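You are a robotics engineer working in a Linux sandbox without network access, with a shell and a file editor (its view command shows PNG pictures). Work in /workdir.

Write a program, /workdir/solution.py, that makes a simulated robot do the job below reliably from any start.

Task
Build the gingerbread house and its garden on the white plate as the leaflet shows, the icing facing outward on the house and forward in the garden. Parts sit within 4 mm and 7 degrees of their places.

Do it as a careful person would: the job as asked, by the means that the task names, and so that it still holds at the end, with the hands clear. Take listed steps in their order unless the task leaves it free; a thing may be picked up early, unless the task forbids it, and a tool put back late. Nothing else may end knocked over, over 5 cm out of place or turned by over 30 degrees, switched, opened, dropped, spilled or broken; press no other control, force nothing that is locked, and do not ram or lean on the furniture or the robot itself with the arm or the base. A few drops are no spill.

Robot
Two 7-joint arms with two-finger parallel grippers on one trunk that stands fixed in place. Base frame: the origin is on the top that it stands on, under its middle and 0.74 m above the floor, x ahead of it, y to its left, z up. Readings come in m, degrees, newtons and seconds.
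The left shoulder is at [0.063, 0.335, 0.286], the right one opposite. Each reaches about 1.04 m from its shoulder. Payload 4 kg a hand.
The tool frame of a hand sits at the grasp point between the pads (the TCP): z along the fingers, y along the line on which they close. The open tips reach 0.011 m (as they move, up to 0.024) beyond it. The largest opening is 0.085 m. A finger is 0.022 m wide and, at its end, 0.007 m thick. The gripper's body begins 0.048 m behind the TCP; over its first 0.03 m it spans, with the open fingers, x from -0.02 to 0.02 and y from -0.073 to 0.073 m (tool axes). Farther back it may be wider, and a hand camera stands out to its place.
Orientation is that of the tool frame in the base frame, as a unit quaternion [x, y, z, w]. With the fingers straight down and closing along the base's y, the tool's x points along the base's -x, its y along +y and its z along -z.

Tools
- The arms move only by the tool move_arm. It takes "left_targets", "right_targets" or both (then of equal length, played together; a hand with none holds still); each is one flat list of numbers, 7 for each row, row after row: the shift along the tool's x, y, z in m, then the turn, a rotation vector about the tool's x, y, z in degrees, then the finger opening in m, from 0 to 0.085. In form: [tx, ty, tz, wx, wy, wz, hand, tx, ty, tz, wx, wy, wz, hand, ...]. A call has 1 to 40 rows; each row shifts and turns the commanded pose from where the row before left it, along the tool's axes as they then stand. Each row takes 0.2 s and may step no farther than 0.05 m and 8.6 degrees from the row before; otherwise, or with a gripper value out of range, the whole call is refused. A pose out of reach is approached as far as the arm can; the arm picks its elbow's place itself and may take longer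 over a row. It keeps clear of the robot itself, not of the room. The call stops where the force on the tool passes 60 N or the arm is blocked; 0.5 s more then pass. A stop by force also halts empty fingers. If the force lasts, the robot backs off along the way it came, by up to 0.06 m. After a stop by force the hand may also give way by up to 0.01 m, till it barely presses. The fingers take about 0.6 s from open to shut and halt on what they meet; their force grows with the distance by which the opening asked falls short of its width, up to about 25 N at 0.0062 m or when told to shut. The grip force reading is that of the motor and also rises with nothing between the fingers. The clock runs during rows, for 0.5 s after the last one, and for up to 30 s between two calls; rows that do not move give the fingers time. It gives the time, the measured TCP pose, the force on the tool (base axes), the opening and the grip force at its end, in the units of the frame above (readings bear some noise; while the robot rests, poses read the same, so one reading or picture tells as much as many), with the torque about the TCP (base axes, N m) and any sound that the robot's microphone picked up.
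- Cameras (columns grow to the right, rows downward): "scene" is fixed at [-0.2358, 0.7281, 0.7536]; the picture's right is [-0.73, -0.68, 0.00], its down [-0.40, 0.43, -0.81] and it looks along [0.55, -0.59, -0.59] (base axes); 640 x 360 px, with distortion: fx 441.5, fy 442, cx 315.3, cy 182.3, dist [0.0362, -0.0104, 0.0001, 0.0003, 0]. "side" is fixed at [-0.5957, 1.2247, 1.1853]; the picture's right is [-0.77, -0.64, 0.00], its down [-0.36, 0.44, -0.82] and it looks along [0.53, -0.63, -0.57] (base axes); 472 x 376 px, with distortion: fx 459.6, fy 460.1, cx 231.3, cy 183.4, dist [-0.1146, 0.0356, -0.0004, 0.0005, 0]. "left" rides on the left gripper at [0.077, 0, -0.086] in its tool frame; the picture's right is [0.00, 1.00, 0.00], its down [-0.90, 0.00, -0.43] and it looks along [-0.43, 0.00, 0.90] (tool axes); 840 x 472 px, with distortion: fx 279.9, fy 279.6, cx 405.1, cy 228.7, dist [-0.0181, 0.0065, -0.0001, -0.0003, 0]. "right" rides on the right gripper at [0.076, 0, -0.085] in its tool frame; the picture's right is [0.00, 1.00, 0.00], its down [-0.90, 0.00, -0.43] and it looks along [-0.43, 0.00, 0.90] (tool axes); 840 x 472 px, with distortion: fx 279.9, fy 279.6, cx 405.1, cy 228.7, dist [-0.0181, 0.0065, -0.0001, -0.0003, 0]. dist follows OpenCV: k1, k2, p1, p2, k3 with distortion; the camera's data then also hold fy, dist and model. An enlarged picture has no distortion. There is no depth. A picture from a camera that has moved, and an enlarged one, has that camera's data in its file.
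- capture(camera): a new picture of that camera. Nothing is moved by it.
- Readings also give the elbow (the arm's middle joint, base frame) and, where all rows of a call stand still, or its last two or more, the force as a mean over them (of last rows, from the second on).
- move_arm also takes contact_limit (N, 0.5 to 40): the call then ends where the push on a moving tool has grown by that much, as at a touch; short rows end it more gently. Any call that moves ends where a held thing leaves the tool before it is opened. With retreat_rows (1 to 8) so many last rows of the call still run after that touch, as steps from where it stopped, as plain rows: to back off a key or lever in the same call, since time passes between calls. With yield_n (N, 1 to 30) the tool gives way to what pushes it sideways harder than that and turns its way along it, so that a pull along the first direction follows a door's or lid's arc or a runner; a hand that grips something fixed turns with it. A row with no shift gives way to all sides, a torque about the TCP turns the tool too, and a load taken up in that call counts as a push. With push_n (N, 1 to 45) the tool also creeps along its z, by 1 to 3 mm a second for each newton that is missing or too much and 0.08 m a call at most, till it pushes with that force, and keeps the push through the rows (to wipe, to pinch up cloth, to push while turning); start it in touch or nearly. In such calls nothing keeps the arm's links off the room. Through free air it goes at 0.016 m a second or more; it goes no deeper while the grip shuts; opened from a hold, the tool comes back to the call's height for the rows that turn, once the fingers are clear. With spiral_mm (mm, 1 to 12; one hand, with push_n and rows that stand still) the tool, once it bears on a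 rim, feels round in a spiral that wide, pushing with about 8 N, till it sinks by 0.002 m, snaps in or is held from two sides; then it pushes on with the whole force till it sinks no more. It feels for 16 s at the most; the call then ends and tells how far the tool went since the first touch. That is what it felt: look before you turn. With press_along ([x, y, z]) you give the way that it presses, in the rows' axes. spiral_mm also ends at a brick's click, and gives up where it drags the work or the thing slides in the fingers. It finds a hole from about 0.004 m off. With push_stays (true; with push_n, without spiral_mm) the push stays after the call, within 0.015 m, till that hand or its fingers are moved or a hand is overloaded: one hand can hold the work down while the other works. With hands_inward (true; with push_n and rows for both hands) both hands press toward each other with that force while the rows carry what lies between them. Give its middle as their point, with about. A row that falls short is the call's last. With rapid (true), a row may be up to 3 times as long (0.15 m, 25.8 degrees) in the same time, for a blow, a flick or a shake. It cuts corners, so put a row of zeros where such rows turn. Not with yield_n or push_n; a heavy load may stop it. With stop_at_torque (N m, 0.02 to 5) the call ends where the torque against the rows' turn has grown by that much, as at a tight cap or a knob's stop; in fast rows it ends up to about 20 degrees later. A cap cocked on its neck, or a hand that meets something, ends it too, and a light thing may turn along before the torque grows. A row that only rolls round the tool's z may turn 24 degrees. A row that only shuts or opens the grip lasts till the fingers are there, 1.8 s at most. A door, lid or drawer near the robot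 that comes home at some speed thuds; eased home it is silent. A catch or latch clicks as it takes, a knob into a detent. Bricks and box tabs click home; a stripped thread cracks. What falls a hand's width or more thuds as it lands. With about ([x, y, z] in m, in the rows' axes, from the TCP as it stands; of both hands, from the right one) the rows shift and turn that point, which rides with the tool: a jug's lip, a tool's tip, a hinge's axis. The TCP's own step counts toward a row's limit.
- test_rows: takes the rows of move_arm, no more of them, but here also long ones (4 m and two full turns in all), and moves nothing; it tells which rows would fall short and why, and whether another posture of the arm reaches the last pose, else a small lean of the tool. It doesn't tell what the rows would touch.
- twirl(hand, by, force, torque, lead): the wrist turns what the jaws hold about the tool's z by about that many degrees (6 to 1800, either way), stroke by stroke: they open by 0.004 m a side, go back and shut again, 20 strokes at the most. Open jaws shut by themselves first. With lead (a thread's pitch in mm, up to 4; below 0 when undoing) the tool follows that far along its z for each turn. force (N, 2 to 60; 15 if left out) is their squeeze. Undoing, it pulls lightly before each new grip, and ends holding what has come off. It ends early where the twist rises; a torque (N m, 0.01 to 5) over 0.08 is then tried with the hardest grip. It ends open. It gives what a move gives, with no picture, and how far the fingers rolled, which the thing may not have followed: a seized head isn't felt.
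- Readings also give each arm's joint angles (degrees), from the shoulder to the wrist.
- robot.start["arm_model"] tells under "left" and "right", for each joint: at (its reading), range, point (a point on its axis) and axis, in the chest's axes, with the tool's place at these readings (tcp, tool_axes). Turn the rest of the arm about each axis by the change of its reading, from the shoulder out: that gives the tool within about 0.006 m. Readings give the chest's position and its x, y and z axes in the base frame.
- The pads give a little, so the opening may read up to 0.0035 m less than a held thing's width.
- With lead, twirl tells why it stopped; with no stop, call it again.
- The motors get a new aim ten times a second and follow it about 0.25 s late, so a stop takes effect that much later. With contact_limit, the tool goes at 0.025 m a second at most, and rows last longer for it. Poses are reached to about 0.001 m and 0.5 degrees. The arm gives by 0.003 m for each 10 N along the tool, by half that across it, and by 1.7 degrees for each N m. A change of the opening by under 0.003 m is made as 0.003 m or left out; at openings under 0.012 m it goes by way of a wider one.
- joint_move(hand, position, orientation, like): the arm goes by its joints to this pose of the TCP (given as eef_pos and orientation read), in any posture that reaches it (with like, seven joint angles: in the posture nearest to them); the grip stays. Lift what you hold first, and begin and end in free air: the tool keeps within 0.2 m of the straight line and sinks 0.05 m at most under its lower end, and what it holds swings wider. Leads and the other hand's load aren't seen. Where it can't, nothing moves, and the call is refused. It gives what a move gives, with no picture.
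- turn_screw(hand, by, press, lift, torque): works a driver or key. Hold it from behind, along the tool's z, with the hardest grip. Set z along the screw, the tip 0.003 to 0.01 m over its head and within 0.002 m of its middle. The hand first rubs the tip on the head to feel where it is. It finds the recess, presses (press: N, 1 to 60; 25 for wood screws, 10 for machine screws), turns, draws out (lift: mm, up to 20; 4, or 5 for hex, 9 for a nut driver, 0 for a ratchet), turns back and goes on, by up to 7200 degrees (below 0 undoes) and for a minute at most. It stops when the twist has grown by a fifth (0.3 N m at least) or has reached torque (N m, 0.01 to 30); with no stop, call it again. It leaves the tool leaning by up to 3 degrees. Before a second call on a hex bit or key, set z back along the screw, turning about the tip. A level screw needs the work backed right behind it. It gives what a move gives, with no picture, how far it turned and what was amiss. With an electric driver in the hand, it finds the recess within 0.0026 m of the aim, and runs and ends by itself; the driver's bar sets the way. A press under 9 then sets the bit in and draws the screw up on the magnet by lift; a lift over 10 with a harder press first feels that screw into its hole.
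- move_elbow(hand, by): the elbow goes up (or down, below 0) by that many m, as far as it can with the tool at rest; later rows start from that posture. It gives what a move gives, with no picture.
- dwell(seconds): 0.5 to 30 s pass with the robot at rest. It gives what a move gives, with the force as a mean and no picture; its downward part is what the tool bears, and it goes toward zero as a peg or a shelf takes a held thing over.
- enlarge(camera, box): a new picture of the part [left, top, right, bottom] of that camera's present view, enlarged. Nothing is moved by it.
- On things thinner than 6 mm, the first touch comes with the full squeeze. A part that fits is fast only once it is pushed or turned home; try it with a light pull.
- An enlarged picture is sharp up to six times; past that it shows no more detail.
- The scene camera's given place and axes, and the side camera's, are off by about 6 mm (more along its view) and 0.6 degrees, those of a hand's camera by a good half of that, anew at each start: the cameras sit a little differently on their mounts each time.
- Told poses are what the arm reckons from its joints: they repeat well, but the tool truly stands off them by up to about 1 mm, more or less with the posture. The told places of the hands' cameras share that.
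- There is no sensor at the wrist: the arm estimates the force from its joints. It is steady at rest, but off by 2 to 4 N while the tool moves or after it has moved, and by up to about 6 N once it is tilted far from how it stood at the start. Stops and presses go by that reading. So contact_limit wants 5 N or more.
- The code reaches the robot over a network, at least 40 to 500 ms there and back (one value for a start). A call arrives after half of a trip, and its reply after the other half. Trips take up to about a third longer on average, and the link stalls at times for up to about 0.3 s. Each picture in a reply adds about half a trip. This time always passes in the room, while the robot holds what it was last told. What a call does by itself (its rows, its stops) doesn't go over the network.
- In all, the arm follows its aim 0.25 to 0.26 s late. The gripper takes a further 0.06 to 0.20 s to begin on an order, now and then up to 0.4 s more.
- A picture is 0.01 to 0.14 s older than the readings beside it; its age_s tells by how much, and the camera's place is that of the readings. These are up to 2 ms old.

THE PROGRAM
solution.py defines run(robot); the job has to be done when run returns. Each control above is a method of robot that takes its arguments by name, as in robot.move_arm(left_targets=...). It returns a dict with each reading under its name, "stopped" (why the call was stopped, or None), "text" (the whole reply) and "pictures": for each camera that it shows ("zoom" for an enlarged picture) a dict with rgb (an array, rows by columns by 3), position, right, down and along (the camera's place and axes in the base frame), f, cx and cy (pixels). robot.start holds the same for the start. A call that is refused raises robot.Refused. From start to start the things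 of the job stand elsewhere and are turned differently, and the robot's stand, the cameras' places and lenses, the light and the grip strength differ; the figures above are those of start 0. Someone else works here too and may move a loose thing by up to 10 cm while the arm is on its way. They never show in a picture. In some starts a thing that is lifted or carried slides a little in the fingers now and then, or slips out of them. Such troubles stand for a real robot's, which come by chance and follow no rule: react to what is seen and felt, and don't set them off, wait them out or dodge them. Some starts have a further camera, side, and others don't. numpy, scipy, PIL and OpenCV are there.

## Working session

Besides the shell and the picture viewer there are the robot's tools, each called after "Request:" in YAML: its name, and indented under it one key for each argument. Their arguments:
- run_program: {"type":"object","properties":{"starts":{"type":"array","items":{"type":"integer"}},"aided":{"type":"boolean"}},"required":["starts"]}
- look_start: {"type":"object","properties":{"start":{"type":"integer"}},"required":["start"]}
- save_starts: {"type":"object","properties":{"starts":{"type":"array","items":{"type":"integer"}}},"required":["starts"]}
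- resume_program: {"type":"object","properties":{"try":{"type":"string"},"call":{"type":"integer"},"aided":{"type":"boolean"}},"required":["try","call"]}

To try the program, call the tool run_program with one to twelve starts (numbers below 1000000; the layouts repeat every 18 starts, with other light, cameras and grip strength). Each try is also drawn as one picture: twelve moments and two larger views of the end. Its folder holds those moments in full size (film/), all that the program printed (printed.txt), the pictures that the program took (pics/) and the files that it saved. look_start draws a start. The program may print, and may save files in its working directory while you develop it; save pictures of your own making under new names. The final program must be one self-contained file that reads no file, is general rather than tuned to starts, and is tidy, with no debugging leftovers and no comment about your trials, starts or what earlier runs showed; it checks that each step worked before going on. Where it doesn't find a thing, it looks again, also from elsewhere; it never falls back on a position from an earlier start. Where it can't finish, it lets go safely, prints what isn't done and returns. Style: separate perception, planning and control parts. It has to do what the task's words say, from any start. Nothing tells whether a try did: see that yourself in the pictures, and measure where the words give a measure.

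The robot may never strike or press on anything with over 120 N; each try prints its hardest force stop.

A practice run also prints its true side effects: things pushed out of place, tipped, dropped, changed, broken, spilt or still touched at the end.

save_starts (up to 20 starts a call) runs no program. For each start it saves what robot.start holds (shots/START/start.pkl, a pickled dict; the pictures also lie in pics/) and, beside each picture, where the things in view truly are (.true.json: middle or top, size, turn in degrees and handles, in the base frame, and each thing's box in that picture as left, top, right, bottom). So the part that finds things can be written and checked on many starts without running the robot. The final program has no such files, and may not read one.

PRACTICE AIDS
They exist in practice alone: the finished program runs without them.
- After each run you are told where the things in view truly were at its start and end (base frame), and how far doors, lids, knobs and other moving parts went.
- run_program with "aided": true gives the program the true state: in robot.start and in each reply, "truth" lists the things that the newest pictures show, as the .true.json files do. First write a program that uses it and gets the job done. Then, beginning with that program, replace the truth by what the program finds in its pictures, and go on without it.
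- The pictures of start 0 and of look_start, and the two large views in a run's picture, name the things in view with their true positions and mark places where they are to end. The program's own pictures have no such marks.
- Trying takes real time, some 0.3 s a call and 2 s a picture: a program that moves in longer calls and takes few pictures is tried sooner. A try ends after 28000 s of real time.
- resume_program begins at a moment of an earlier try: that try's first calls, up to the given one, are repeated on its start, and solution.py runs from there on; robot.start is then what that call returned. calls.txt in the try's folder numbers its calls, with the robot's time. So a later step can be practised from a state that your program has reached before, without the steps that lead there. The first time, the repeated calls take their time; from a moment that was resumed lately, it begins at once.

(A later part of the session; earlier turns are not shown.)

```bash
cd /workdir && cat src/s1_geometry.py src/s2_kit.py
```

```text
"""Builds the gingerbread house and its garden on the white plate, as the leaflet shows.

One arm carries each part while the other watches it from the side. The part is measured against
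the plate in both hand cameras, lowered into its place by feel, released and then checked.

Sections: geometry, the kit, perception, planning, control, the job.
Lengths are in metres, poses are 4 x 4 matrices and angles are in degrees unless noted.
"""
import copy
import itertools
from collections import Counter
from dataclasses import dataclass, field, replace

import cv2
import numpy as np
from scipy.spatial import cKDTree
from scipy.spatial.transform import Rotation

MM = 0.001
UP = np.array([0.0, 0.0, 1.0])
NO_BALLS = np.zeros((0, 4))


# ==================================================================================================
# Geometry
# ==================================================================================================

def make_pose(rotation, position):
    pose = np.eye(4)
    pose[:3, :3] = rotation
    pose[:3, 3] = position
    return pose


def shift(x=0.0, y=0.0, z=0.0):
    return make_pose(np.eye(3), (x, y, z))


def turn(axis, degrees):
    return make_pose(Rotation.from_euler(axis, degrees, degrees=True).as_matrix(), 0.0)


def shifted(poses, offsets):
    """One pose or a stack of poses, shifted along the base's axes."""
    poses = np.array(poses)
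    poses[..., :3, 3] += offsets
    return poses


def nudge(step):
    """The pose given by a shift and a rotation vector in radians."""
    return make_pose(Rotation.from_rotvec(step[3:6]).as_matrix(), step[:3])


def step_of(pose):
    return np.r_[pose[:3, 3], Rotation.from_matrix(pose[:3, :3]).as_rotvec()]


def inverse(pose):
    return np.linalg.inv(pose)


def transform(pose, points):
    return np.asarray(points) @ pose[:3, :3].T + pose[:3, 3]


def unit(vectors):
    return vectors / (np.linalg.norm(vectors, axis=-1, keepdims=True) + 1e-12)


def dot(a, b):
    return np.sum(a * b, axis=-1)


def length(vectors):
    return np.linalg.norm(vectors, axis=-1)


def angle_between(a, b):
    return np.degrees(np.arccos(np.clip(dot(unit(a), unit(b)), -1.0, 1.0)))


def direction(azimuth, elevation):
    az, el = np.radians(azimuth), np.radians(elevation)
    return np.array([np.cos(el) * np.cos(az), np.cos(el) * np.sin(az), np.sin(el)])


def grid(*axes):
    return np.stack(np.meshgrid(*axes, indexing="ij"), -1).reshape(-1, len(axes))


def span(low, high, pitch):
    """Values from low to high that lie at most a pitch apart."""
    return np.linspace(low, high, int(np.ceil((high - low) / pitch - 1e-6)) + 1)


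def ramp(values, low, high):
    return np.clip((values - low) / (high - low), 0.0, 1.0)


def as_balls(points, radius):
    """Bodies are handled as rows of balls: x, y, z and radius."""
    points = np.reshape(points, (-1, 3))
    return np.column_stack([points, np.broadcast_to(radius, len(points))])


def move_balls(poses, balls):
    """The balls as they stand at one pose, or at each of a stack of poses."""
    centres = balls[:, :3] @ np.swapaxes(poses[..., :3, :3], -1, -2) + poses[..., None, :3, 3]
    return np.concatenate([centres, np.broadcast_to(balls[:, 3:], centres.shape[:-1] + (1,))], axis=-1)


def join_balls(groups):
    return np.vstack([NO_BALLS, *groups])


def hidden(points, eye, balls, behind=0.0):
    """Which points have one of the balls between themselves and the eye, or up to so far behind them."""
    rays, centres = points - eye, balls[:, :3] - eye
    along = unit(rays) @ centres.T
    nearest = np.clip(along, 0.0, length(rays)[:, None] + behind)
    return np.any(dot(centres, centres) - 2 * along * nearest + nearest ** 2 < balls[:, 3] ** 2, axis=1)


# ==================================================================================================
# The kit: its shapes and the leaflet's plan
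# ==================================================================================================

THICKNESS = 6.9 * MM
SKIN = THICKNESS / 2
TRAY_FLOOR = 5.0 * MM
HOLDER_HEIGHT = 12.0 * MM
PLATE_TOP = 16.0 * MM
SLOT_DEPTH = 11.5 * MM
BALL_RADIUS = 11.7 * MM
BALL_HEIGHT = 61.5 * MM
KNOB_HEIGHT = 16.0 * MM


def mirrored(right_half):
    """A counter-clockwise outline from its right half, given in millimetres from the bottom up."""
    left_half = [(-x, z) for x, z in reversed(right_half) if x > 0]
    return np.array(list(right_half) + left_half) * MM


def arc(x, z, radius, first, last):
    return [(x + radius * np.cos(a), z + radius * np.sin(a)) for a in np.radians(span(first, last, 15))]


def disc(radius):
    return np.array(arc(0, 0, radius, 0, 360)[:-1]) * MM


def rectangle(width, height):
    return mirrored([(width / 2, -height / 2), (width / 2, height / 2)])


def walk(outline, pitch):
    """Points along an outline that keep off its corners, with their outward normals."""
    points, normals = [], []
    for first, last in zip(outline, np.roll(outline, -1, axis=0)):
        count = max(1, int(np.linalg.norm(last - first) / pitch))
        points += [first + (last - first) * (i + 0.5) / count for i in range(count)]
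        normals += [unit(np.array([last[1] - first[1], first[0] - last[0]]))] * count
    return np.array(points), np.array(normals)


def sight_normals(points, tangents, outward, eye):
    """Normals of the planes through the eye and an edge, pointing to the edge's outer side."""
    normals = unit(np.cross(tangents, points - eye))
    return normals * np.sign(dot(normals, outward))[:, None]


class Prism:
    """An outline in the x-z plane of its frame, extruded evenly along y."""
    CELL = 0.25 * MM

    def __init__(self, outline, depth, colour, frame=np.eye(4)):
        self.half, self.colour, self.frame = depth / 2, colour, frame
        self.corners = np.insert(outline, 1, 0.0, axis=1)
        self.sides = unit(np.roll(self.corners, -1, axis=0) - self.corners)
        self.rim, self.rim_normals = (np.insert(a, 1, 0.0, axis=1) for a in walk(outline, 2 * MM))
        self.origin = outline.min(0) - 2 * self.CELL
        cells = (outline - self.origin) / self.CELL
        mask = np.zeros(np.ceil(cells.max(0)[::-1]).astype(int) + 3, np.uint8)
        cv2.fillPoly(mask, [np.round(cells * 16).astype(np.int32)], 1, shift=4)
        self.inset = cv2.distanceTransform(mask, cv2.DIST_L2, 3) * self.CELL

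    def contains(self, points, margin=0.0):
        local = transform(inverse(self.frame), points)
        cell = np.round((local[..., ::2] - self.origin) / self.CELL).astype(int)
        cell = np.clip(cell, 0, np.array(self.inset.shape[::-1]) - 1)
        return (self.inset[cell[..., 1], cell[..., 0]] > margin) & (np.abs(local[..., 1]) < self.half)

    def face(self, margin, pitch=3 * MM):
        """Points of the middle plane that keep a margin from the outline."""
        low, high = self.corners.min(0), self.corners.max(0)
        points = transform(self.frame, grid(span(low[0], high[0], pitch), [0.0], span(low[2], high[2], pitch)))
        return points[self.contains(points, margin)]

    def balls(self):
        radius = self.inset.max()
        if radius < self.half:
            ends = self.half - radius
            return as_balls(transform(self.frame, grid([0.0], span(-ends, ends, 3 * MM), [0.0])), radius)
        border = transform(self.frame, (self.rim - self.half * self.rim_normals)[::2])
        return as_balls(np.vstack([self.face(self.half + MM, 4.5 * MM), border]), self.half)

    def contour(self, eye):
        """Points of the edges between a seen and an unseen face, with their sight normals."""
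        eye, y_axis = transform(inverse(self.frame), eye), np.array([0.0, 1.0, 0.0])
        points, tangents, outward = [], [], []
        side_seen = dot(eye - self.rim, self.rim_normals) > 0
        for sign in (-1, 1):
            face_seen = sign * eye[1] > self.half
            normals = self.rim_normals[side_seen != face_seen]
            points.append(self.rim[side_seen != face_seen] + sign * self.half * y_axis)
            tangents.append(np.cross(normals, y_axis))
            outward.append(normals if face_seen else np.tile(sign * y_axis, (len(normals), 1)))
        seen = dot(eye - self.corners, np.cross(y_axis, self.sides)) > 0
        before = np.roll(self.sides, 1, axis=0)
        convex = np.cross(before, self.sides)[:, 1] < 0
        across = span(MM - self.half, self.half - MM, 1.6 * MM)[:, None] * y_axis
        for i in np.flatnonzero(convex & (seen != np.roll(seen, 1))):
            points.append(self.corners[i] + across)
            tangents.append(np.tile(y_axis, (len(across), 1)))
            outward.append(np.tile(before[i] - self.sides[i], (len(across), 1)))
        points = np.vstack(points)
        normals = sight_normals(points, np.vstack(tangents), np.vstack(outward), eye)
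        return transform(self.frame, points), normals @ self.frame[:3, :3].T


class Ball:
    def __init__(self, centre, radius, colour):
        self.centre, self.radius, self.colour = np.array(centre), radius, colour

    def contains(self, points):
        return np.linalg.norm(points - self.centre, axis=-1) < self.radius

    def balls(self):
        return as_balls(self.centre, self.radius)

    def contour(self, eye):
        sine = self.radius / np.linalg.norm(eye - self.centre)
        axes = np.linalg.svd((eye - self.centre)[None])[2][1:]
        around = np.array(arc(0, 0, 1, 0, 360)[:-1] + arc(0, 0, 1, 7.5, 352.5)) @ axes
        normals = sine * unit(eye - self.centre) + np.sqrt(1 - sine ** 2) * around
        return self.centre + self.radius * normals, normals


class Shape:
    """A part in its own frame: x along it, z up from its foot, the icing toward -y."""

    def __init__(self, name, *solids, foot=0.0, studs=NO_BALLS):
        self.name, self.solids, self.foot = name, solids, foot
        self.balls = join_balls([studs] + [solid.balls() for solid in solids])
        self.centre = (self.balls[:, :3].min(0) + self.balls[:, :3].max(0)) / 2

    def contains(self, points):
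        return np.any([solid.contains(points) for solid in self.solids], axis=0)

    def contours(self, eye):
        """For each colour, the points of the silhouette and their sight normals."""
        reach = np.geomspace(0.7, 90, 22) * MM
        for solid in self.solids:
            points, normals = solid.contour(eye)
            beside = points + 0.7 * MM * normals
            rays = beside[:, None] + np.r_[-reach, reach][:, None] * unit(eye - beside)[:, None]
            free = ~self.contains(rays).any(1)
            yield solid.colour, points[free], normals[free]


class Plate:
    """The building plate: its origin is the middle of its top, and its front is toward -y."""
    name = "plate"
    HALF = np.array([125.0, 100.0]) * MM
    SLOTS = [(0, 74.5, 100.7, 7.3), (0, -18.5, 100.7, 7.3), (-46.5, 28, 7.6, 69), (46.5, 28, 7.6, 69),
             (-96, 50, 21, 7.6), (96, 50, 21, 7.6), (-73, -78, 57, 7.6), (73, -78, 57, 7.6), (0, -78, 31, 7.6)]
    HOLES = [(-98, -20), (98, -20)]

    def __init__(self):
        cuts = [rectangle(w, h) + np.array([x, y]) * MM for x, y, w, h in self.SLOTS]
        cuts += [disc(3.25)[::2] + np.array(hole) * MM for hole in self.HOLES]
        points, normals = walk(mirrored([self.HALF * [1, -1] / MM, self.HALF / MM]), 3 * MM)
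        straight = (self.HALF - np.abs(points)).max(1) > 22 * MM
        edges = [(points[straight], normals[straight])] + [walk(cut[::-1], 2 * MM) for cut in cuts]
        self.rim, self.rim_normals = (np.insert(np.vstack(a), 2, 0.0, axis=1) for a in zip(*edges))
        self.centre = np.zeros(3)

    def contours(self, eye):
        yield "white", self.rim, sight_normals(self.rim, np.cross(self.rim_normals, [0, 0, 1]), self.rim_normals, eye)


def biscuit(name, right_half):
    return Shape(name, Prism(mirrored(right_half), THICKNESS, "biscuit"), foot=right_half[0][0] * MM)


def lollipop(colour):
    stick = Prism(disc(2.75), 52 * MM, "stick", shift(z=26 * MM) @ turn("x", 90))
    return Shape(colour + " lollipop", Ball((0, 0, BALL_HEIGHT), BALL_RADIUS, colour), stick)


GABLE_OUTLINE = [(50, 0), (50, 66), (35, 81), (40.3, 86.3), (40.8, 89.7), (33.7, 96.8), (30.3, 96.3), (25, 91),
                 (0, 116)]
PLATE = Plate()
WINDOW_GABLE = biscuit("window gable", GABLE_OUTLINE)
DOOR_GABLE = biscuit("door gable", GABLE_OUTLINE)
WALL = biscuit("side wall", [(34, 0), (34, 11.5), (42, 11.5), (42, 64)])
TREE = biscuit("tree", [(10, 0), (10, 22), (24, 22), (11, 40), (19, 40), (7, 57), (13.5, 57), (0, 76)])
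MAN = biscuit("gingerbread man", [(15, 0), (15, 13), (14.7, 17), (9, 33), (9, 37), *arc(17, 43, 6, -90, 90),
                                  (9, 49), (9, 51), (6.2, 51), *arc(0, 59.5, 10.5, -45, 75), (0, 70)])
FENCE = biscuit("fence", [(28, 0), (28, 11.5), (36, 11.5), (36, 34.5), (28.8, 41), (21.6, 34.5), (14.4, 41),
                          (7.2, 34.5), (0, 41)])
ROOF = Shape("roof", Prism(rectangle(128, 82), THICKNESS, "biscuit"),
             Prism(disc(8.5), KNOB_HEIGHT, "red", shift(y=-SKIN - KNOB_HEIGHT / 2)),
             studs=as_balls([(-25 * MM, -SKIN - MM, 0), (25 * MM, -SKIN - MM, 0)], 3.5 * MM))
CANDY = Shape("candy stick", Prism(disc(5.5), 110 * MM, "striped", turn("z", 90)))
RED_LOLLIPOP, YELLOW_LOLLIPOP = lollipop("red"), lollipop("yellow")
UPRIGHT_BISCUITS = (WINDOW_GABLE, DOOR_GABLE, WALL, TREE, MAN, FENCE)
LOLLIPOPS = (RED_LOLLIPOP, YELLOW_LOLLIPOP)


@dataclass(eq=False)
class Place:
    """Where a part belongs in the plate's frame, the way out of there and how deep it engages.

    A part comes down a little aside of its place where it has to pass close to a neighbour,
    and it is let go a short drop above its place.
    """
    shape: Shape
    pose: np.ndarray
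    way_out: np.ndarray
    depth: float
    aside: tuple = (0.0, 0.0, 0.0)
    drop: float = 0.6 * MM

    def holds(self, pose):
        """Whether a part with this pose in the plate's frame sits well within the limits."""
        off = inverse(self.pose) @ pose
        along, across, upright = np.diag(off)[:3]
        cosine = {CANDY: abs(along), ROOF: min(abs(along), across)}.get(self.shape, min(along, across, upright))
        angle = np.degrees(np.arccos(min(upright if self.shape in LOLLIPOPS else cosine, 1.0)))
        return length(transform(off, self.shape.centre) - self.shape.centre) < 3.2 * MM and angle < 6


def slot(shape, x, y, yaw=0, aside=(0, 0)):
    pose = shift(x * MM, y * MM, -SLOT_DEPTH) @ turn("z", yaw)
    return Place(shape, pose, UP, SLOT_DEPTH, (aside[0] * MM, aside[1] * MM, 0.0))


def roof_side(yaw):
    frame = shift(y=28 * MM, z=-SLOT_DEPTH) @ turn("z", yaw)
    pose = frame @ shift(y=-30 * MM, z=86 * MM) @ turn("x", -45) @ shift(y=-SKIN)
    return Place(ROOF, pose, -pose[:3, 1], 10.3 * MM, drop=MM)


RIDGE = Place(CANDY, shift(y=28 * MM, z=121.8 * MM - SLOT_DEPTH) @ turn("z", 90), UP, 8 * MM, drop=2.2 * MM)
LEAFLET = [
    [slot(WINDOW_GABLE, 0, 74.5, 180)],
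    [slot(WALL, -46.5, 28, -90, (0, -8)), slot(WALL, 46.5, 28, 90, (0, -8))],
    [slot(DOOR_GABLE, 0, -18.5, 0, (0, -6))],
    [roof_side(-90), roof_side(90)],
    [RIDGE],
    [slot(TREE, -96, 50, 0, (-5, 0)), slot(TREE, 96, 50, 0, (5, 0))],
    [slot(YELLOW_LOLLIPOP, 98, -20), slot(RED_LOLLIPOP, -98, -20)],
    [slot(FENCE, -73, -78), slot(FENCE, 73, -78), slot(MAN, 0, -78)],
]
ALL_PLACES = [place for step in LEAFLET for place in step]
BEARING_PLACES = ALL_PLACES[:ALL_PLACES.index(RIDGE)]


@dataclass(eq=False)
class Part:
    """A part that has been seen: its pose, whether its kind and facing are sure, and the way to lift it."""
    shape: Shape
    pose: np.ndarray
    sure: bool = True
    way_out: np.ndarray = field(default_factory=UP.copy)

    @property
    def centre(self):
        return transform(self.pose, self.shape.centre)

    @property
    def balls(self):
        return move_balls(self.pose, self.shape.balls)

    @property
    def lies(self):
        return self.shape not in (ROOF, CANDY) and self.pose[2, 2] < 0.7
```

```bash
cd /workdir && cat src/s3_perception.py
```

```text
# ==================================================================================================
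# Perception
# ==================================================================================================

GOOD_FIT = 0.5


def leeway(x, y, z, roll, pitch, yaw):
    """How far a pose may be off, from millimetres and degrees."""
    return np.r_[np.array([x, y, z]) * MM, np.radians([roll, pitch, yaw])] + 1e-7


class View:
    """An undistorted picture with its camera's pose and the known bodies that block its sight."""

    def __init__(self, picture, correction=np.eye(4), blockers=NO_BALLS):
        u, _, v = np.linalg.svd(np.column_stack([picture["right"], picture["down"], picture["along"]]))
        self.told = make_pose(u @ v, picture["position"])
        self.pose = self.told @ correction
        self.f, self.middle = picture["f"], np.array([picture["cx"], picture["cy"]])
        self.rgb = np.asarray(picture["rgb"], np.float32)
        self.blockers, self.biscuits = blockers, NO_BALLS
        self.maps = colour_maps(self.rgb)

    def among(self, parts, blockers=NO_BALLS):
        """This view with other things in it that may hide what is looked for, or be mistaken for it."""
        view = copy.copy(self)
        bodies = join_balls([blockers] + [part.balls for part in parts]) + [0, 0, 0, MM]
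        view.blockers = join_balls([self.blockers, bodies])
        view.biscuits = join_balls([part.balls for part in parts if part.shape in (ROOF, *UPRIGHT_BISCUITS)])
        return view

    @property
    def eye(self):
        return self.pose[:3, 3]

    def project(self, points):
        local = transform(inverse(self.pose), points)
        return self.f * local[..., :2] / np.maximum(local[..., 2:], 1e-3) + self.middle

    def pixel_size(self, points):
        return np.maximum(dot(points - self.eye, self.pose[:3, 2]), 0.01) / self.f

    def sample(self, image, points):
        """The image's values at a table of points; not a number outside the picture."""
        pixels = self.project(points).astype(np.float32)
        return cv2.remap(image, pixels, None, cv2.INTER_LINEAR, borderValue=(np.nan,) * 4)

    def shows(self, points):
        pixels = self.project(points)
        inside = np.all((pixels > 4) & (pixels < np.array(self.rgb.shape[1::-1]) - 5), axis=1)
        return inside & ~hidden(points, self.eye, self.blockers)


def colour_maps(rgb):
    """How much each pixel looks like each of the kit's colours, whatever the brightness."""
    smooth = cv2.GaussianBlur(rgb, (0, 0), 0.8)
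    red, green, blue = np.moveaxis(np.log(np.maximum(smooth - 0.6 * np.percentile(smooth, 0.3), 0) + 6), 2, 0)
    a, b = red - green, green - blue
    maps = {
        "brown": ramp(a, 0.25, 0.4) * ramp(b, 0.1, 0.22) * ramp(b - a, 0.35, 0.2) * ramp(a - b, 0.7, 0.5),
        "red": ramp(a - b, 0.4, 0.7) * ramp(b, -0.35, -0.2),
        "yellow": ramp(b - a, 0.35, 0.6) * ramp(a, -0.15, 0.0),
        "green": ramp(-a, 0.3, 0.5) * ramp(b, 0.2, 0.4),
        "white": smooth.min(2),
        "tone": np.log(cv2.GaussianBlur(rgb, (0, 0), 1.5) + 10),
    }
    maps["biscuit"] = np.maximum(maps["brown"], maps["green"])
    pale = ramp(np.hypot(a, b), 0.3, 0.15)
    surroundings = cv2.medianBlur(maps["white"].astype(np.uint8), 41) + 1.0
    maps["pale"] = (pale * ramp(maps["white"] / surroundings, 1.1, 1.3)).astype(np.float32)
    maps["striped"] = np.maximum(maps["red"], maps["pale"])
    maps["striped"] = cv2.morphologyEx(maps["striped"], cv2.MORPH_CLOSE, np.ones((3, 3)))
    filled = np.max([maps[name] for name in ("biscuit", "red", "yellow")], axis=0)
    maps["solid"] = cv2.morphologyEx(filled, cv2.MORPH_CLOSE, np.ones((5, 5)))
    return maps


# ---- Fitting a shape to the edges in pictures ----

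@dataclass
class Edges:
    """Silhouette points of a shape in one view, and how far out along their normals the edges lie."""
    points: np.ndarray
    normals: np.ndarray
    offsets: np.ndarray
    pixel: np.ndarray
    expected: int

    def matches(self):
        return int(np.sum(np.abs(self.offsets) < 0.35 * MM + self.pixel))


def step_strength(view, colour, ladder):
    """For each rung of each ladder of points, how clearly the colour ends there."""
    def either_side(values):
        return (values[:, :-6] + values[:, 1:-5]) / 2, (values[:, 5:-1] + values[:, 6:]) / 2

    if colour == "stick":
        inner, outer = either_side(view.sample(view.maps["tone"], ladder))
        change = np.abs(inner - outer).max(2)
        return 0.35 * np.sqrt(change / 0.06) * ramp(np.ptp(inner, axis=2), 0.35, 0.25)
    inner, outer = either_side(view.sample(view.maps[colour], ladder))
    if colour == "white":
        return 1.6 * (inner - outer) / (np.fmax.reduce(inner, axis=1, keepdims=True) + 1)
    return inner - outer


def find_edges(view, colour, points, normals, reach):
    """Offsets along the normals at which the colour ends; not a number where it doesn't."""
    def ladder(steps):
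        return points[:, None] + (steps * pixel[:, None])[..., None] * normals[:, None]

    pixel = view.pixel_size(points)
    rungs = int(np.clip(np.ceil(reach / np.median(pixel)), 2, 80))
    steps = np.arange(-rungs - 4, rungs + 5)
    strength = np.nan_to_num(step_strength(view, colour, ladder(steps)))
    best = np.argmax(strength - 0.3 * np.abs(steps[3:-3]) / rungs * strength.max(1, keepdims=True), axis=1)
    found = strength[np.arange(len(points)), best] > 0.35
    offsets = steps[3:-3][best].astype(float)
    for _ in range(2):
        rgb = view.sample(view.rgb, ladder(offsets[:, None] + np.arange(-4, 5)))
        inner, outer = rgb[:, :2].mean(1, keepdims=True), rgb[:, -2:].mean(1, keepdims=True)
        share = dot(rgb[:, 2:-2] - outer, inner - outer) / (dot(inner - outer, inner - outer) + 1)
        offsets += np.nan_to_num(np.clip(share, 0, 1).sum(1) - 2.5)
    return np.where(found, offsets * pixel, np.nan)


def trace(view, shape, pose, reach):
    points, normals, offsets = [np.zeros((0, 3))], [np.zeros((0, 3))], [np.zeros(0)]
    for colour, local_points, local_normals in shape.contours(transform(inverse(pose), view.eye)):
        where, outward = transform(pose, local_points), local_normals @ pose[:3, :3].T
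        seen = view.shows(where)
        if colour == "biscuit":
            seen &= ~hidden(where + MM * outward, view.eye, view.biscuits, behind=0.3)
        if seen.any():
            points.append(where[seen])
            normals.append(outward[seen])
            offsets.append(find_edges(view, colour, where[seen], outward[seen], reach))
    points, normals, offsets = map(np.concatenate, (points, normals, offsets))
    found = np.isfinite(offsets)
    return Edges(points[found], normals[found], offsets[found], view.pixel_size(points[found]), len(points))


def levers(edges, frame):
    """How the edges move along their normals for a small step expressed in a frame."""
    axes = frame[:3, :3]
    return np.hstack([edges.normals @ axes, np.cross(edges.points - frame[:3, 3], edges.normals) @ axes])


def robust_step(traces, jacobians, so_far, spread, reach):
    """The step that best explains the offsets, given a prior; each view's edges may swell a little."""
    pixel = np.concatenate([edges.pixel for edges in traces])
    offsets = np.concatenate([edges.offsets for edges in traces]) / pixel
    swell = np.repeat(np.eye(len(traces)), [len(edges.pixel) for edges in traces], axis=0)
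    design = np.hstack([np.vstack(jacobians) / pixel[:, None], swell])
    stiffness = np.r_[spread, np.full(len(traces), 0.2)] ** -2.0
    pull = -stiffness * np.r_[so_far, np.zeros(len(traces))]
    step = np.zeros(design.shape[1])
    for tolerance in (0.8, 0.5, 0.3, 0.2):
        scale = np.maximum(tolerance * reach / pixel, 0.6)
        weighted = design.T / (1 + ((offsets - design @ step) / scale) ** 2) ** 2
        step = np.linalg.solve(weighted @ design + np.diag(stiffness), weighted @ offsets + pull)
    return step[:len(spread)]


def narrowing(reach):
    return np.r_[reach, np.geomspace(reach, 0.8 * MM, 2 + int(np.log2(reach / (0.8 * MM)) * 1.3))]


@dataclass
class Fit:
    pose: np.ndarray
    traces: list

    @property
    def in_sight(self):
        return sum(edges.expected for edges in self.traces)

    @property
    def quality(self):
        """The share of the silhouette in sight that lies on an edge."""
        return sum(edges.matches() for edges in self.traces) / max(self.in_sight, 20)


def fit(shape, guess, views, spread, reach, frame=None):
    """Fits a shape's pose to the views. The spread is about the frame: by default level, at its centre."""
    frame = shift(*transform(guess, shape.centre)) if frame is None else frame
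    local, step = inverse(frame) @ guess, np.zeros(6)
    for window in narrowing(reach):
        traces = [trace(view, shape, frame @ nudge(step) @ local, window) for view in views]
        jacobians = [levers(edges, frame @ shift(*step[:3])) for edges in traces]
        step += robust_step(traces, jacobians, step, spread, window)
    return Fit(frame @ nudge(step) @ local, traces)


def best_of(fits):
    return max(fits, key=lambda found: found.quality)


def calibrate(views, plate):
    """The correction of a hand camera's mount and the plate's pose, from that camera's views of it."""
    arm_error = leeway(0.3, 0.3, 0.3, 0.05, 0.05, 0.05)
    spread = np.r_[leeway(20, 20, 0.6, 0.05, 0.05, 10), leeway(4, 4, 5, 0.4, 0.4, 0.4)]
    spread = np.r_[spread, np.tile(arm_error, len(views))]
    step = np.zeros(len(spread))
    for window in np.r_[narrowing(8 * MM), 0.8 * MM]:
        pose = plate @ nudge(step)
        traces = [trace(view, PLATE, pose, window) for view in views]
        jacobians = [np.hstack([levers(edges, pose), np.kron(np.r_[1, own], -levers(edges, view.pose))])
                     for edges, view, own in zip(traces, views, np.eye(len(views)))]
        step += robust_step(traces, jacobians, step, spread, window)
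        for view, own_error in zip(views, step[12:].reshape(-1, 6)):
            view.pose = view.told @ nudge(step[6:12] + own_error)
    return nudge(step[6:12]), Fit(plate @ nudge(step), traces)


# ---- Searching for things ----

def find_plate(view, around, built):
    """The plate's pose from its pattern of dark slots, within 0.4 m of a point and with what is built on it."""
    pitch = 2.5 * MM
    xs, ys = (middle + np.arange(-160, 161) * pitch for middle in around[:2])
    above = view.sample(view.maps["white"], grid(xs, ys, [PLATE_TOP]).reshape(len(xs), len(ys), 3))
    above = cv2.GaussianBlur(np.log(np.nan_to_num(above, nan=np.nanmedian(above)) + 20), (0, 0), 0.8)
    inner, outer = (PLATE.rim[::2] + side * 3.5 * MM * PLATE.rim_normals[::2] for side in (-1, 1))
    peaks = []
    for yaw in range(0, 360, 3):
        kernel = np.zeros((141, 141), np.float32)
        for points, weight in ((inner, 1), (outer, -1)):
            cells = np.round(transform(turn("z", yaw), points) / pitch).astype(int) + 70
            np.add.at(kernel, (cells[:, 0], cells[:, 1]), weight)
        score = cv2.filter2D(above, -1, kernel, borderType=cv2.BORDER_REPLICATE)
        i, j = np.unravel_index(np.argmax(score), score.shape)
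        peaks.append((score[i, j], shift(xs[i], ys[j], PLATE_TOP) @ turn("z", yaw)))
    guesses = [pose for _, pose in sorted(peaks, key=lambda peak: -peak[0])[:6]]
    found = best_of(fit(PLATE, guess, [view.among(parts_on(guess, built))], leeway(20, 20, 6, 0.5, 0.5, 5), 6 * MM)
                    for guess in guesses)
    return Fit(levelled(found.pose, [shift(z=PLATE_TOP)]), found.traces)


def register(view, plate, near):
    """The plate's pose as one view shows it, most exactly near a point; None if it is not there any more."""
    found = fit(PLATE, plate, [view], leeway(1.5, 1.5, 1, 0.15, 0.15, 0.4), 3 * MM, shift(*near[:2], PLATE_TOP))
    log('   plate q %.2f n %d' % (found.quality, found.in_sight), step6(inverse(plate) @ found.pose))  #DBG
    _D['plate_trace'] = found.traces[0]  #DBG
    if found.in_sight < 30:
        return found.pose if found.quality > 0.8 else plate
    return found.pose if found.quality > 0.6 else None


def parts_on(plate, built):
    return [Part(place.shape, plate @ pose) for place, pose in built.items()]


def levelled(pose, rests):
    """The pose with the height and the lean of the resting pose that is most like it."""
    rest = min(rests, key=lambda rest: length(rest[2] - pose[2]) + 20 * abs(rest[2, 3] - pose[2, 3]))
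    turned = pose[:3, :3] @ rest[:3, :3].T
    yaw = np.degrees(np.arctan2(turned[1, 0] - turned[0, 1], turned[0, 0] + turned[1, 1]))
    return make_pose(turn("z", yaw)[:3, :3] @ rest[:3, :3], np.r_[pose[:2, 3], rest[2, 3]])


class Hull:
    """Level slices of the space over the table, marked where all views show a colour."""
    PITCH, RISE, CELLS = 2 * MM, 3 * MM, 171
    SEEN_AS = {"biscuit": "solid", "stick": "pale"}

    def __init__(self, views, around):
        self.views, self.slices = views, {}
        self.xs, self.ys = (middle + np.arange(-self.CELLS, self.CELLS + 1) * self.PITCH for middle in around[:2])

    def slice(self, colour, height):
        key = self.SEEN_AS.get(colour, colour), round(height / self.RISE)
        if key not in self.slices:
            points = grid(self.xs, self.ys, [key[1] * self.RISE]).reshape(len(self.xs), len(self.ys), 3)
            seen = np.array([view.sample(view.maps[key[0]], points) for view in self.views])
            least = np.sort(seen, axis=0)[:2]
            self.slices[key] = np.nan_to_num(0.75 * least[0] + 0.25 * least[1])
        return self.slices[key]

    def candidates(self, shape, rest, count):
        """The poses, each a resting pose turned and shifted over the table, that suit the slices best."""
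        probes = probes_of(shape, rest)
        anchor = probes[0][1]
        marked = self.slice(probes[0][0], anchor[2]) > 0.6
        cells = np.argwhere(marked[46:-46, 46:-46]) + 46
        yaws = np.arange(0, 360 if shape in LOLLIPOPS or shape.foot and rest[2, 2] < 0.5 else 180, 5)
        turns = np.array([turn("z", yaw)[:2, :2] for yaw in yaws])
        score = np.zeros((len(cells), len(yaws)), np.float32)
        for colour, point, weight in probes:
            offset = np.round(turns @ (point - anchor)[:2] / self.PITCH).astype(int)
            score += weight * self.slice(colour, point[2])[cells[:, :1] + offset[:, 0], cells[:, 1:] + offset[:, 1]]
        poses = []
        while len(poses) < count and score.size and score.max() > 0.35:
            i, j = np.unravel_index(np.argmax(score), score.shape)
            where = shift(self.xs[cells[i, 0]], self.ys[cells[i, 1]])
            poses.append(where @ turn("z", yaws[j]) @ shift(-anchor[0], -anchor[1]) @ rest)
            score[np.linalg.norm(cells - cells[i], axis=1) * self.PITCH < 22 * MM] = 0
        return poses


def probes_of(shape, rest):
    """Weighted points that should, or should not, show a colour; the first is the most central."""
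    probes = []
    floor = TRAY_FLOOR + HOLDER_HEIGHT if rest[2, 2] > 0.9 else -1.0
    around = np.array([direction(azimuth, 0) for azimuth in range(0, 360, 45)])
    for solid in shape.solids:
        balls = move_balls(rest, solid.balls())
        balls = balls[balls[:, 2] > floor]
        inner = balls[np.argsort(np.linalg.norm(balls[:, :3] - balls[:, :3].mean(0), axis=1)), :3]
        outer = (inner[:, None] + (balls[0, 3] + 6 * MM) * around).reshape(-1, 3)
        outer = outer[cKDTree(inner).query(outer)[0] > balls[0, 3] + 5 * MM]
        for points, weight in ((inner, 1.0), (outer, -0.7)):
            points = points[np.linspace(0, len(points) - 1, min(len(points), 50)).astype(int)]
            probes += [(solid.colour, point, weight / len(points) / len(shape.solids)) for point in points]
    return probes


def resting_poses(shape):
    """The ways in which a part stands or lies on its tray."""
    on_tray = shift(z=TRAY_FLOOR)
    if shape is ROOF:
        return [on_tray @ shift(z=SKIN) @ turn("x", -90)]
    if shape is CANDY:
        return [shift(z=21 * MM)]
    if shape in LOLLIPOPS:
        return [on_tray, on_tray @ shift(z=2.7 * MM) @ turn("y", 81.5)]
    return [on_tray]


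def holder_balls(part):
    """The holder or the slot that an upright part stands in."""
    if part.lies or part.shape in (ROOF, CANDY):
        return NO_BALLS
    end, side = part.shape.foot + 1.5 * MM, 4.5 * MM
    points = grid(span(-end, end, 4 * MM), [-side, side], [3 * MM, HOLDER_HEIGHT - 3 * MM])
    return move_balls(part.pose, as_balls(points, 3 * MM))


def refit(part, views, others, reach=6 * MM, spread=leeway(8, 8, 0.1, 0.15, 0.15, 8)):
    """Fits a part that is at rest near its known pose."""
    return fit(part.shape, part.pose, [view.among(others, holder_balls(part)) for view in views], spread, reach)


def face_colours(part, views, others, side):
    """The shares of a biscuit's face that are decorated, red and yellow; None if no view shows it well."""
    points = transform(part.pose, part.shape.solids[0].face(3.5 * MM, 1.5 * MM) + [0, side * SKIN, 0])
    samples = []
    for view in views:
        seen = view.among(others, holder_balls(part) + [0, 0, 0, MM]).shows(points)
        if seen.mean() > 0.45 and angle_between(view.eye - part.centre, side * part.pose[:3, 1]) < 72:
            white, red, yellow, green = (view.sample(view.maps[name], points[None, seen])
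                                         for name in ("white", "red", "yellow", "green"))
            iced = (white > 1.35 * np.percentile(white, 30) + 12) | (np.max([red, yellow, green], axis=0) > 0.6)
            samples.append([iced.mean(), np.mean(red > 0.6), np.mean(yellow > 0.6)])
    return np.mean(samples, axis=0) if samples else None


def identify(part, views, others):
    """Turns a biscuit's frame so that its icing is toward -y and tells the gables apart, if the views allow."""
    if part.shape not in UPRIGHT_BISCUITS:
        return part
    front, back = (face_colours(part, views, others, side) for side in (-1, 1))
    iced = [0.05 if face is None else face[0] for face in (front, back)]
    if abs(iced[0] - iced[1]) < 0.035:
        return None
    pose, face = (part.pose, front) if iced[0] > iced[1] else (part.pose @ turn("z", 180), back)
    if part.shape not in (WINDOW_GABLE, DOOR_GABLE):
        return Part(part.shape, pose)
    if face is None or abs(face[1] - face[2]) < 0.015:
        return None
    return Part(DOOR_GABLE if face[1] > face[2] else WINDOW_GABLE, pose)


def has_stripes(part, views):
    """Whether a candy stick shows both red and white in every view that it is in."""
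    axis = part.balls[None, :, :3]
    shares = [[np.mean(view.sample(view.maps[name], axis) > 0.4) for name in ("red", "pale")]
              for view in views if view.shows(axis[0]).all()]
    return bool(shares) and np.min(np.median(shares, axis=0)) > 0.12


def find_parts(views, around, wanted, known=()):
    """The parts of the wanted shapes that the views show, apart from those already known."""
    hull, proposals, parts = Hull(views, around), [], []
    for shape in dict.fromkeys(WINDOW_GABLE if shape is DOOR_GABLE else shape for shape in wanted):
        for rest in resting_poses(shape):
            proposals += [(shape, refit(Part(shape, pose), views, [], spread=leeway(8, 8, 1.2, 0.7, 0.7, 8)))
                          for pose in hull.candidates(shape, rest, 6)]
    for shape, alone in sorted(proposals, key=lambda proposal: -proposal[1].quality):
        part, others = Part(shape, levelled(alone.pose, resting_poses(shape))), [*known, *parts]
        if alone.quality > 0.3 and not any(overlap(part, other) for other in others):
            found = refit(part, views, others, 3 * MM)
            part.pose = found.pose
            part.quality = found.quality  #DBG
            if found.quality > GOOD_FIT and found.in_sight > alone.in_sight / 2:
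                parts += [part] * bool(shape is not CANDY or has_stripes(part, views))
    return parts


def overlap(part, other):
    return np.mean(cKDTree(other.balls[:, :3]).query(part.balls[:, :3])[0] < 5 * MM) > 0.15


def find_clutter(views, part, others):
    """Holders and rests near a part that lies on a tray: all that every view shows in a colour unlike the floor's."""
    x, y, _ = part.centre
    points = grid(span(x - 0.07, x + 0.07, 2 * MM), span(y - 0.07, y + 0.07, 2 * MM), [TRAY_FLOOR + 10 * MM])
    own, unlike = part.balls + [0, 0, 0, 2 * MM], []
    for view in views:
        tones = view.sample(view.maps["tone"], points[None])[0]
        tones[~view.among(others).shows(points) | hidden(points, view.eye, own, behind=0.03)] = np.nan
        tints = tones - tones.mean(1, keepdims=True)
        unlike.append(np.ptp(tints - np.nanmedian(tints, axis=0), axis=1))
    marked = (np.fmin.reduce(unlike) > 0.13) & (np.isfinite(unlike).sum(0) > 1)
    return as_balls(points[marked] + 2 * MM * UP, 2.5 * MM)
```

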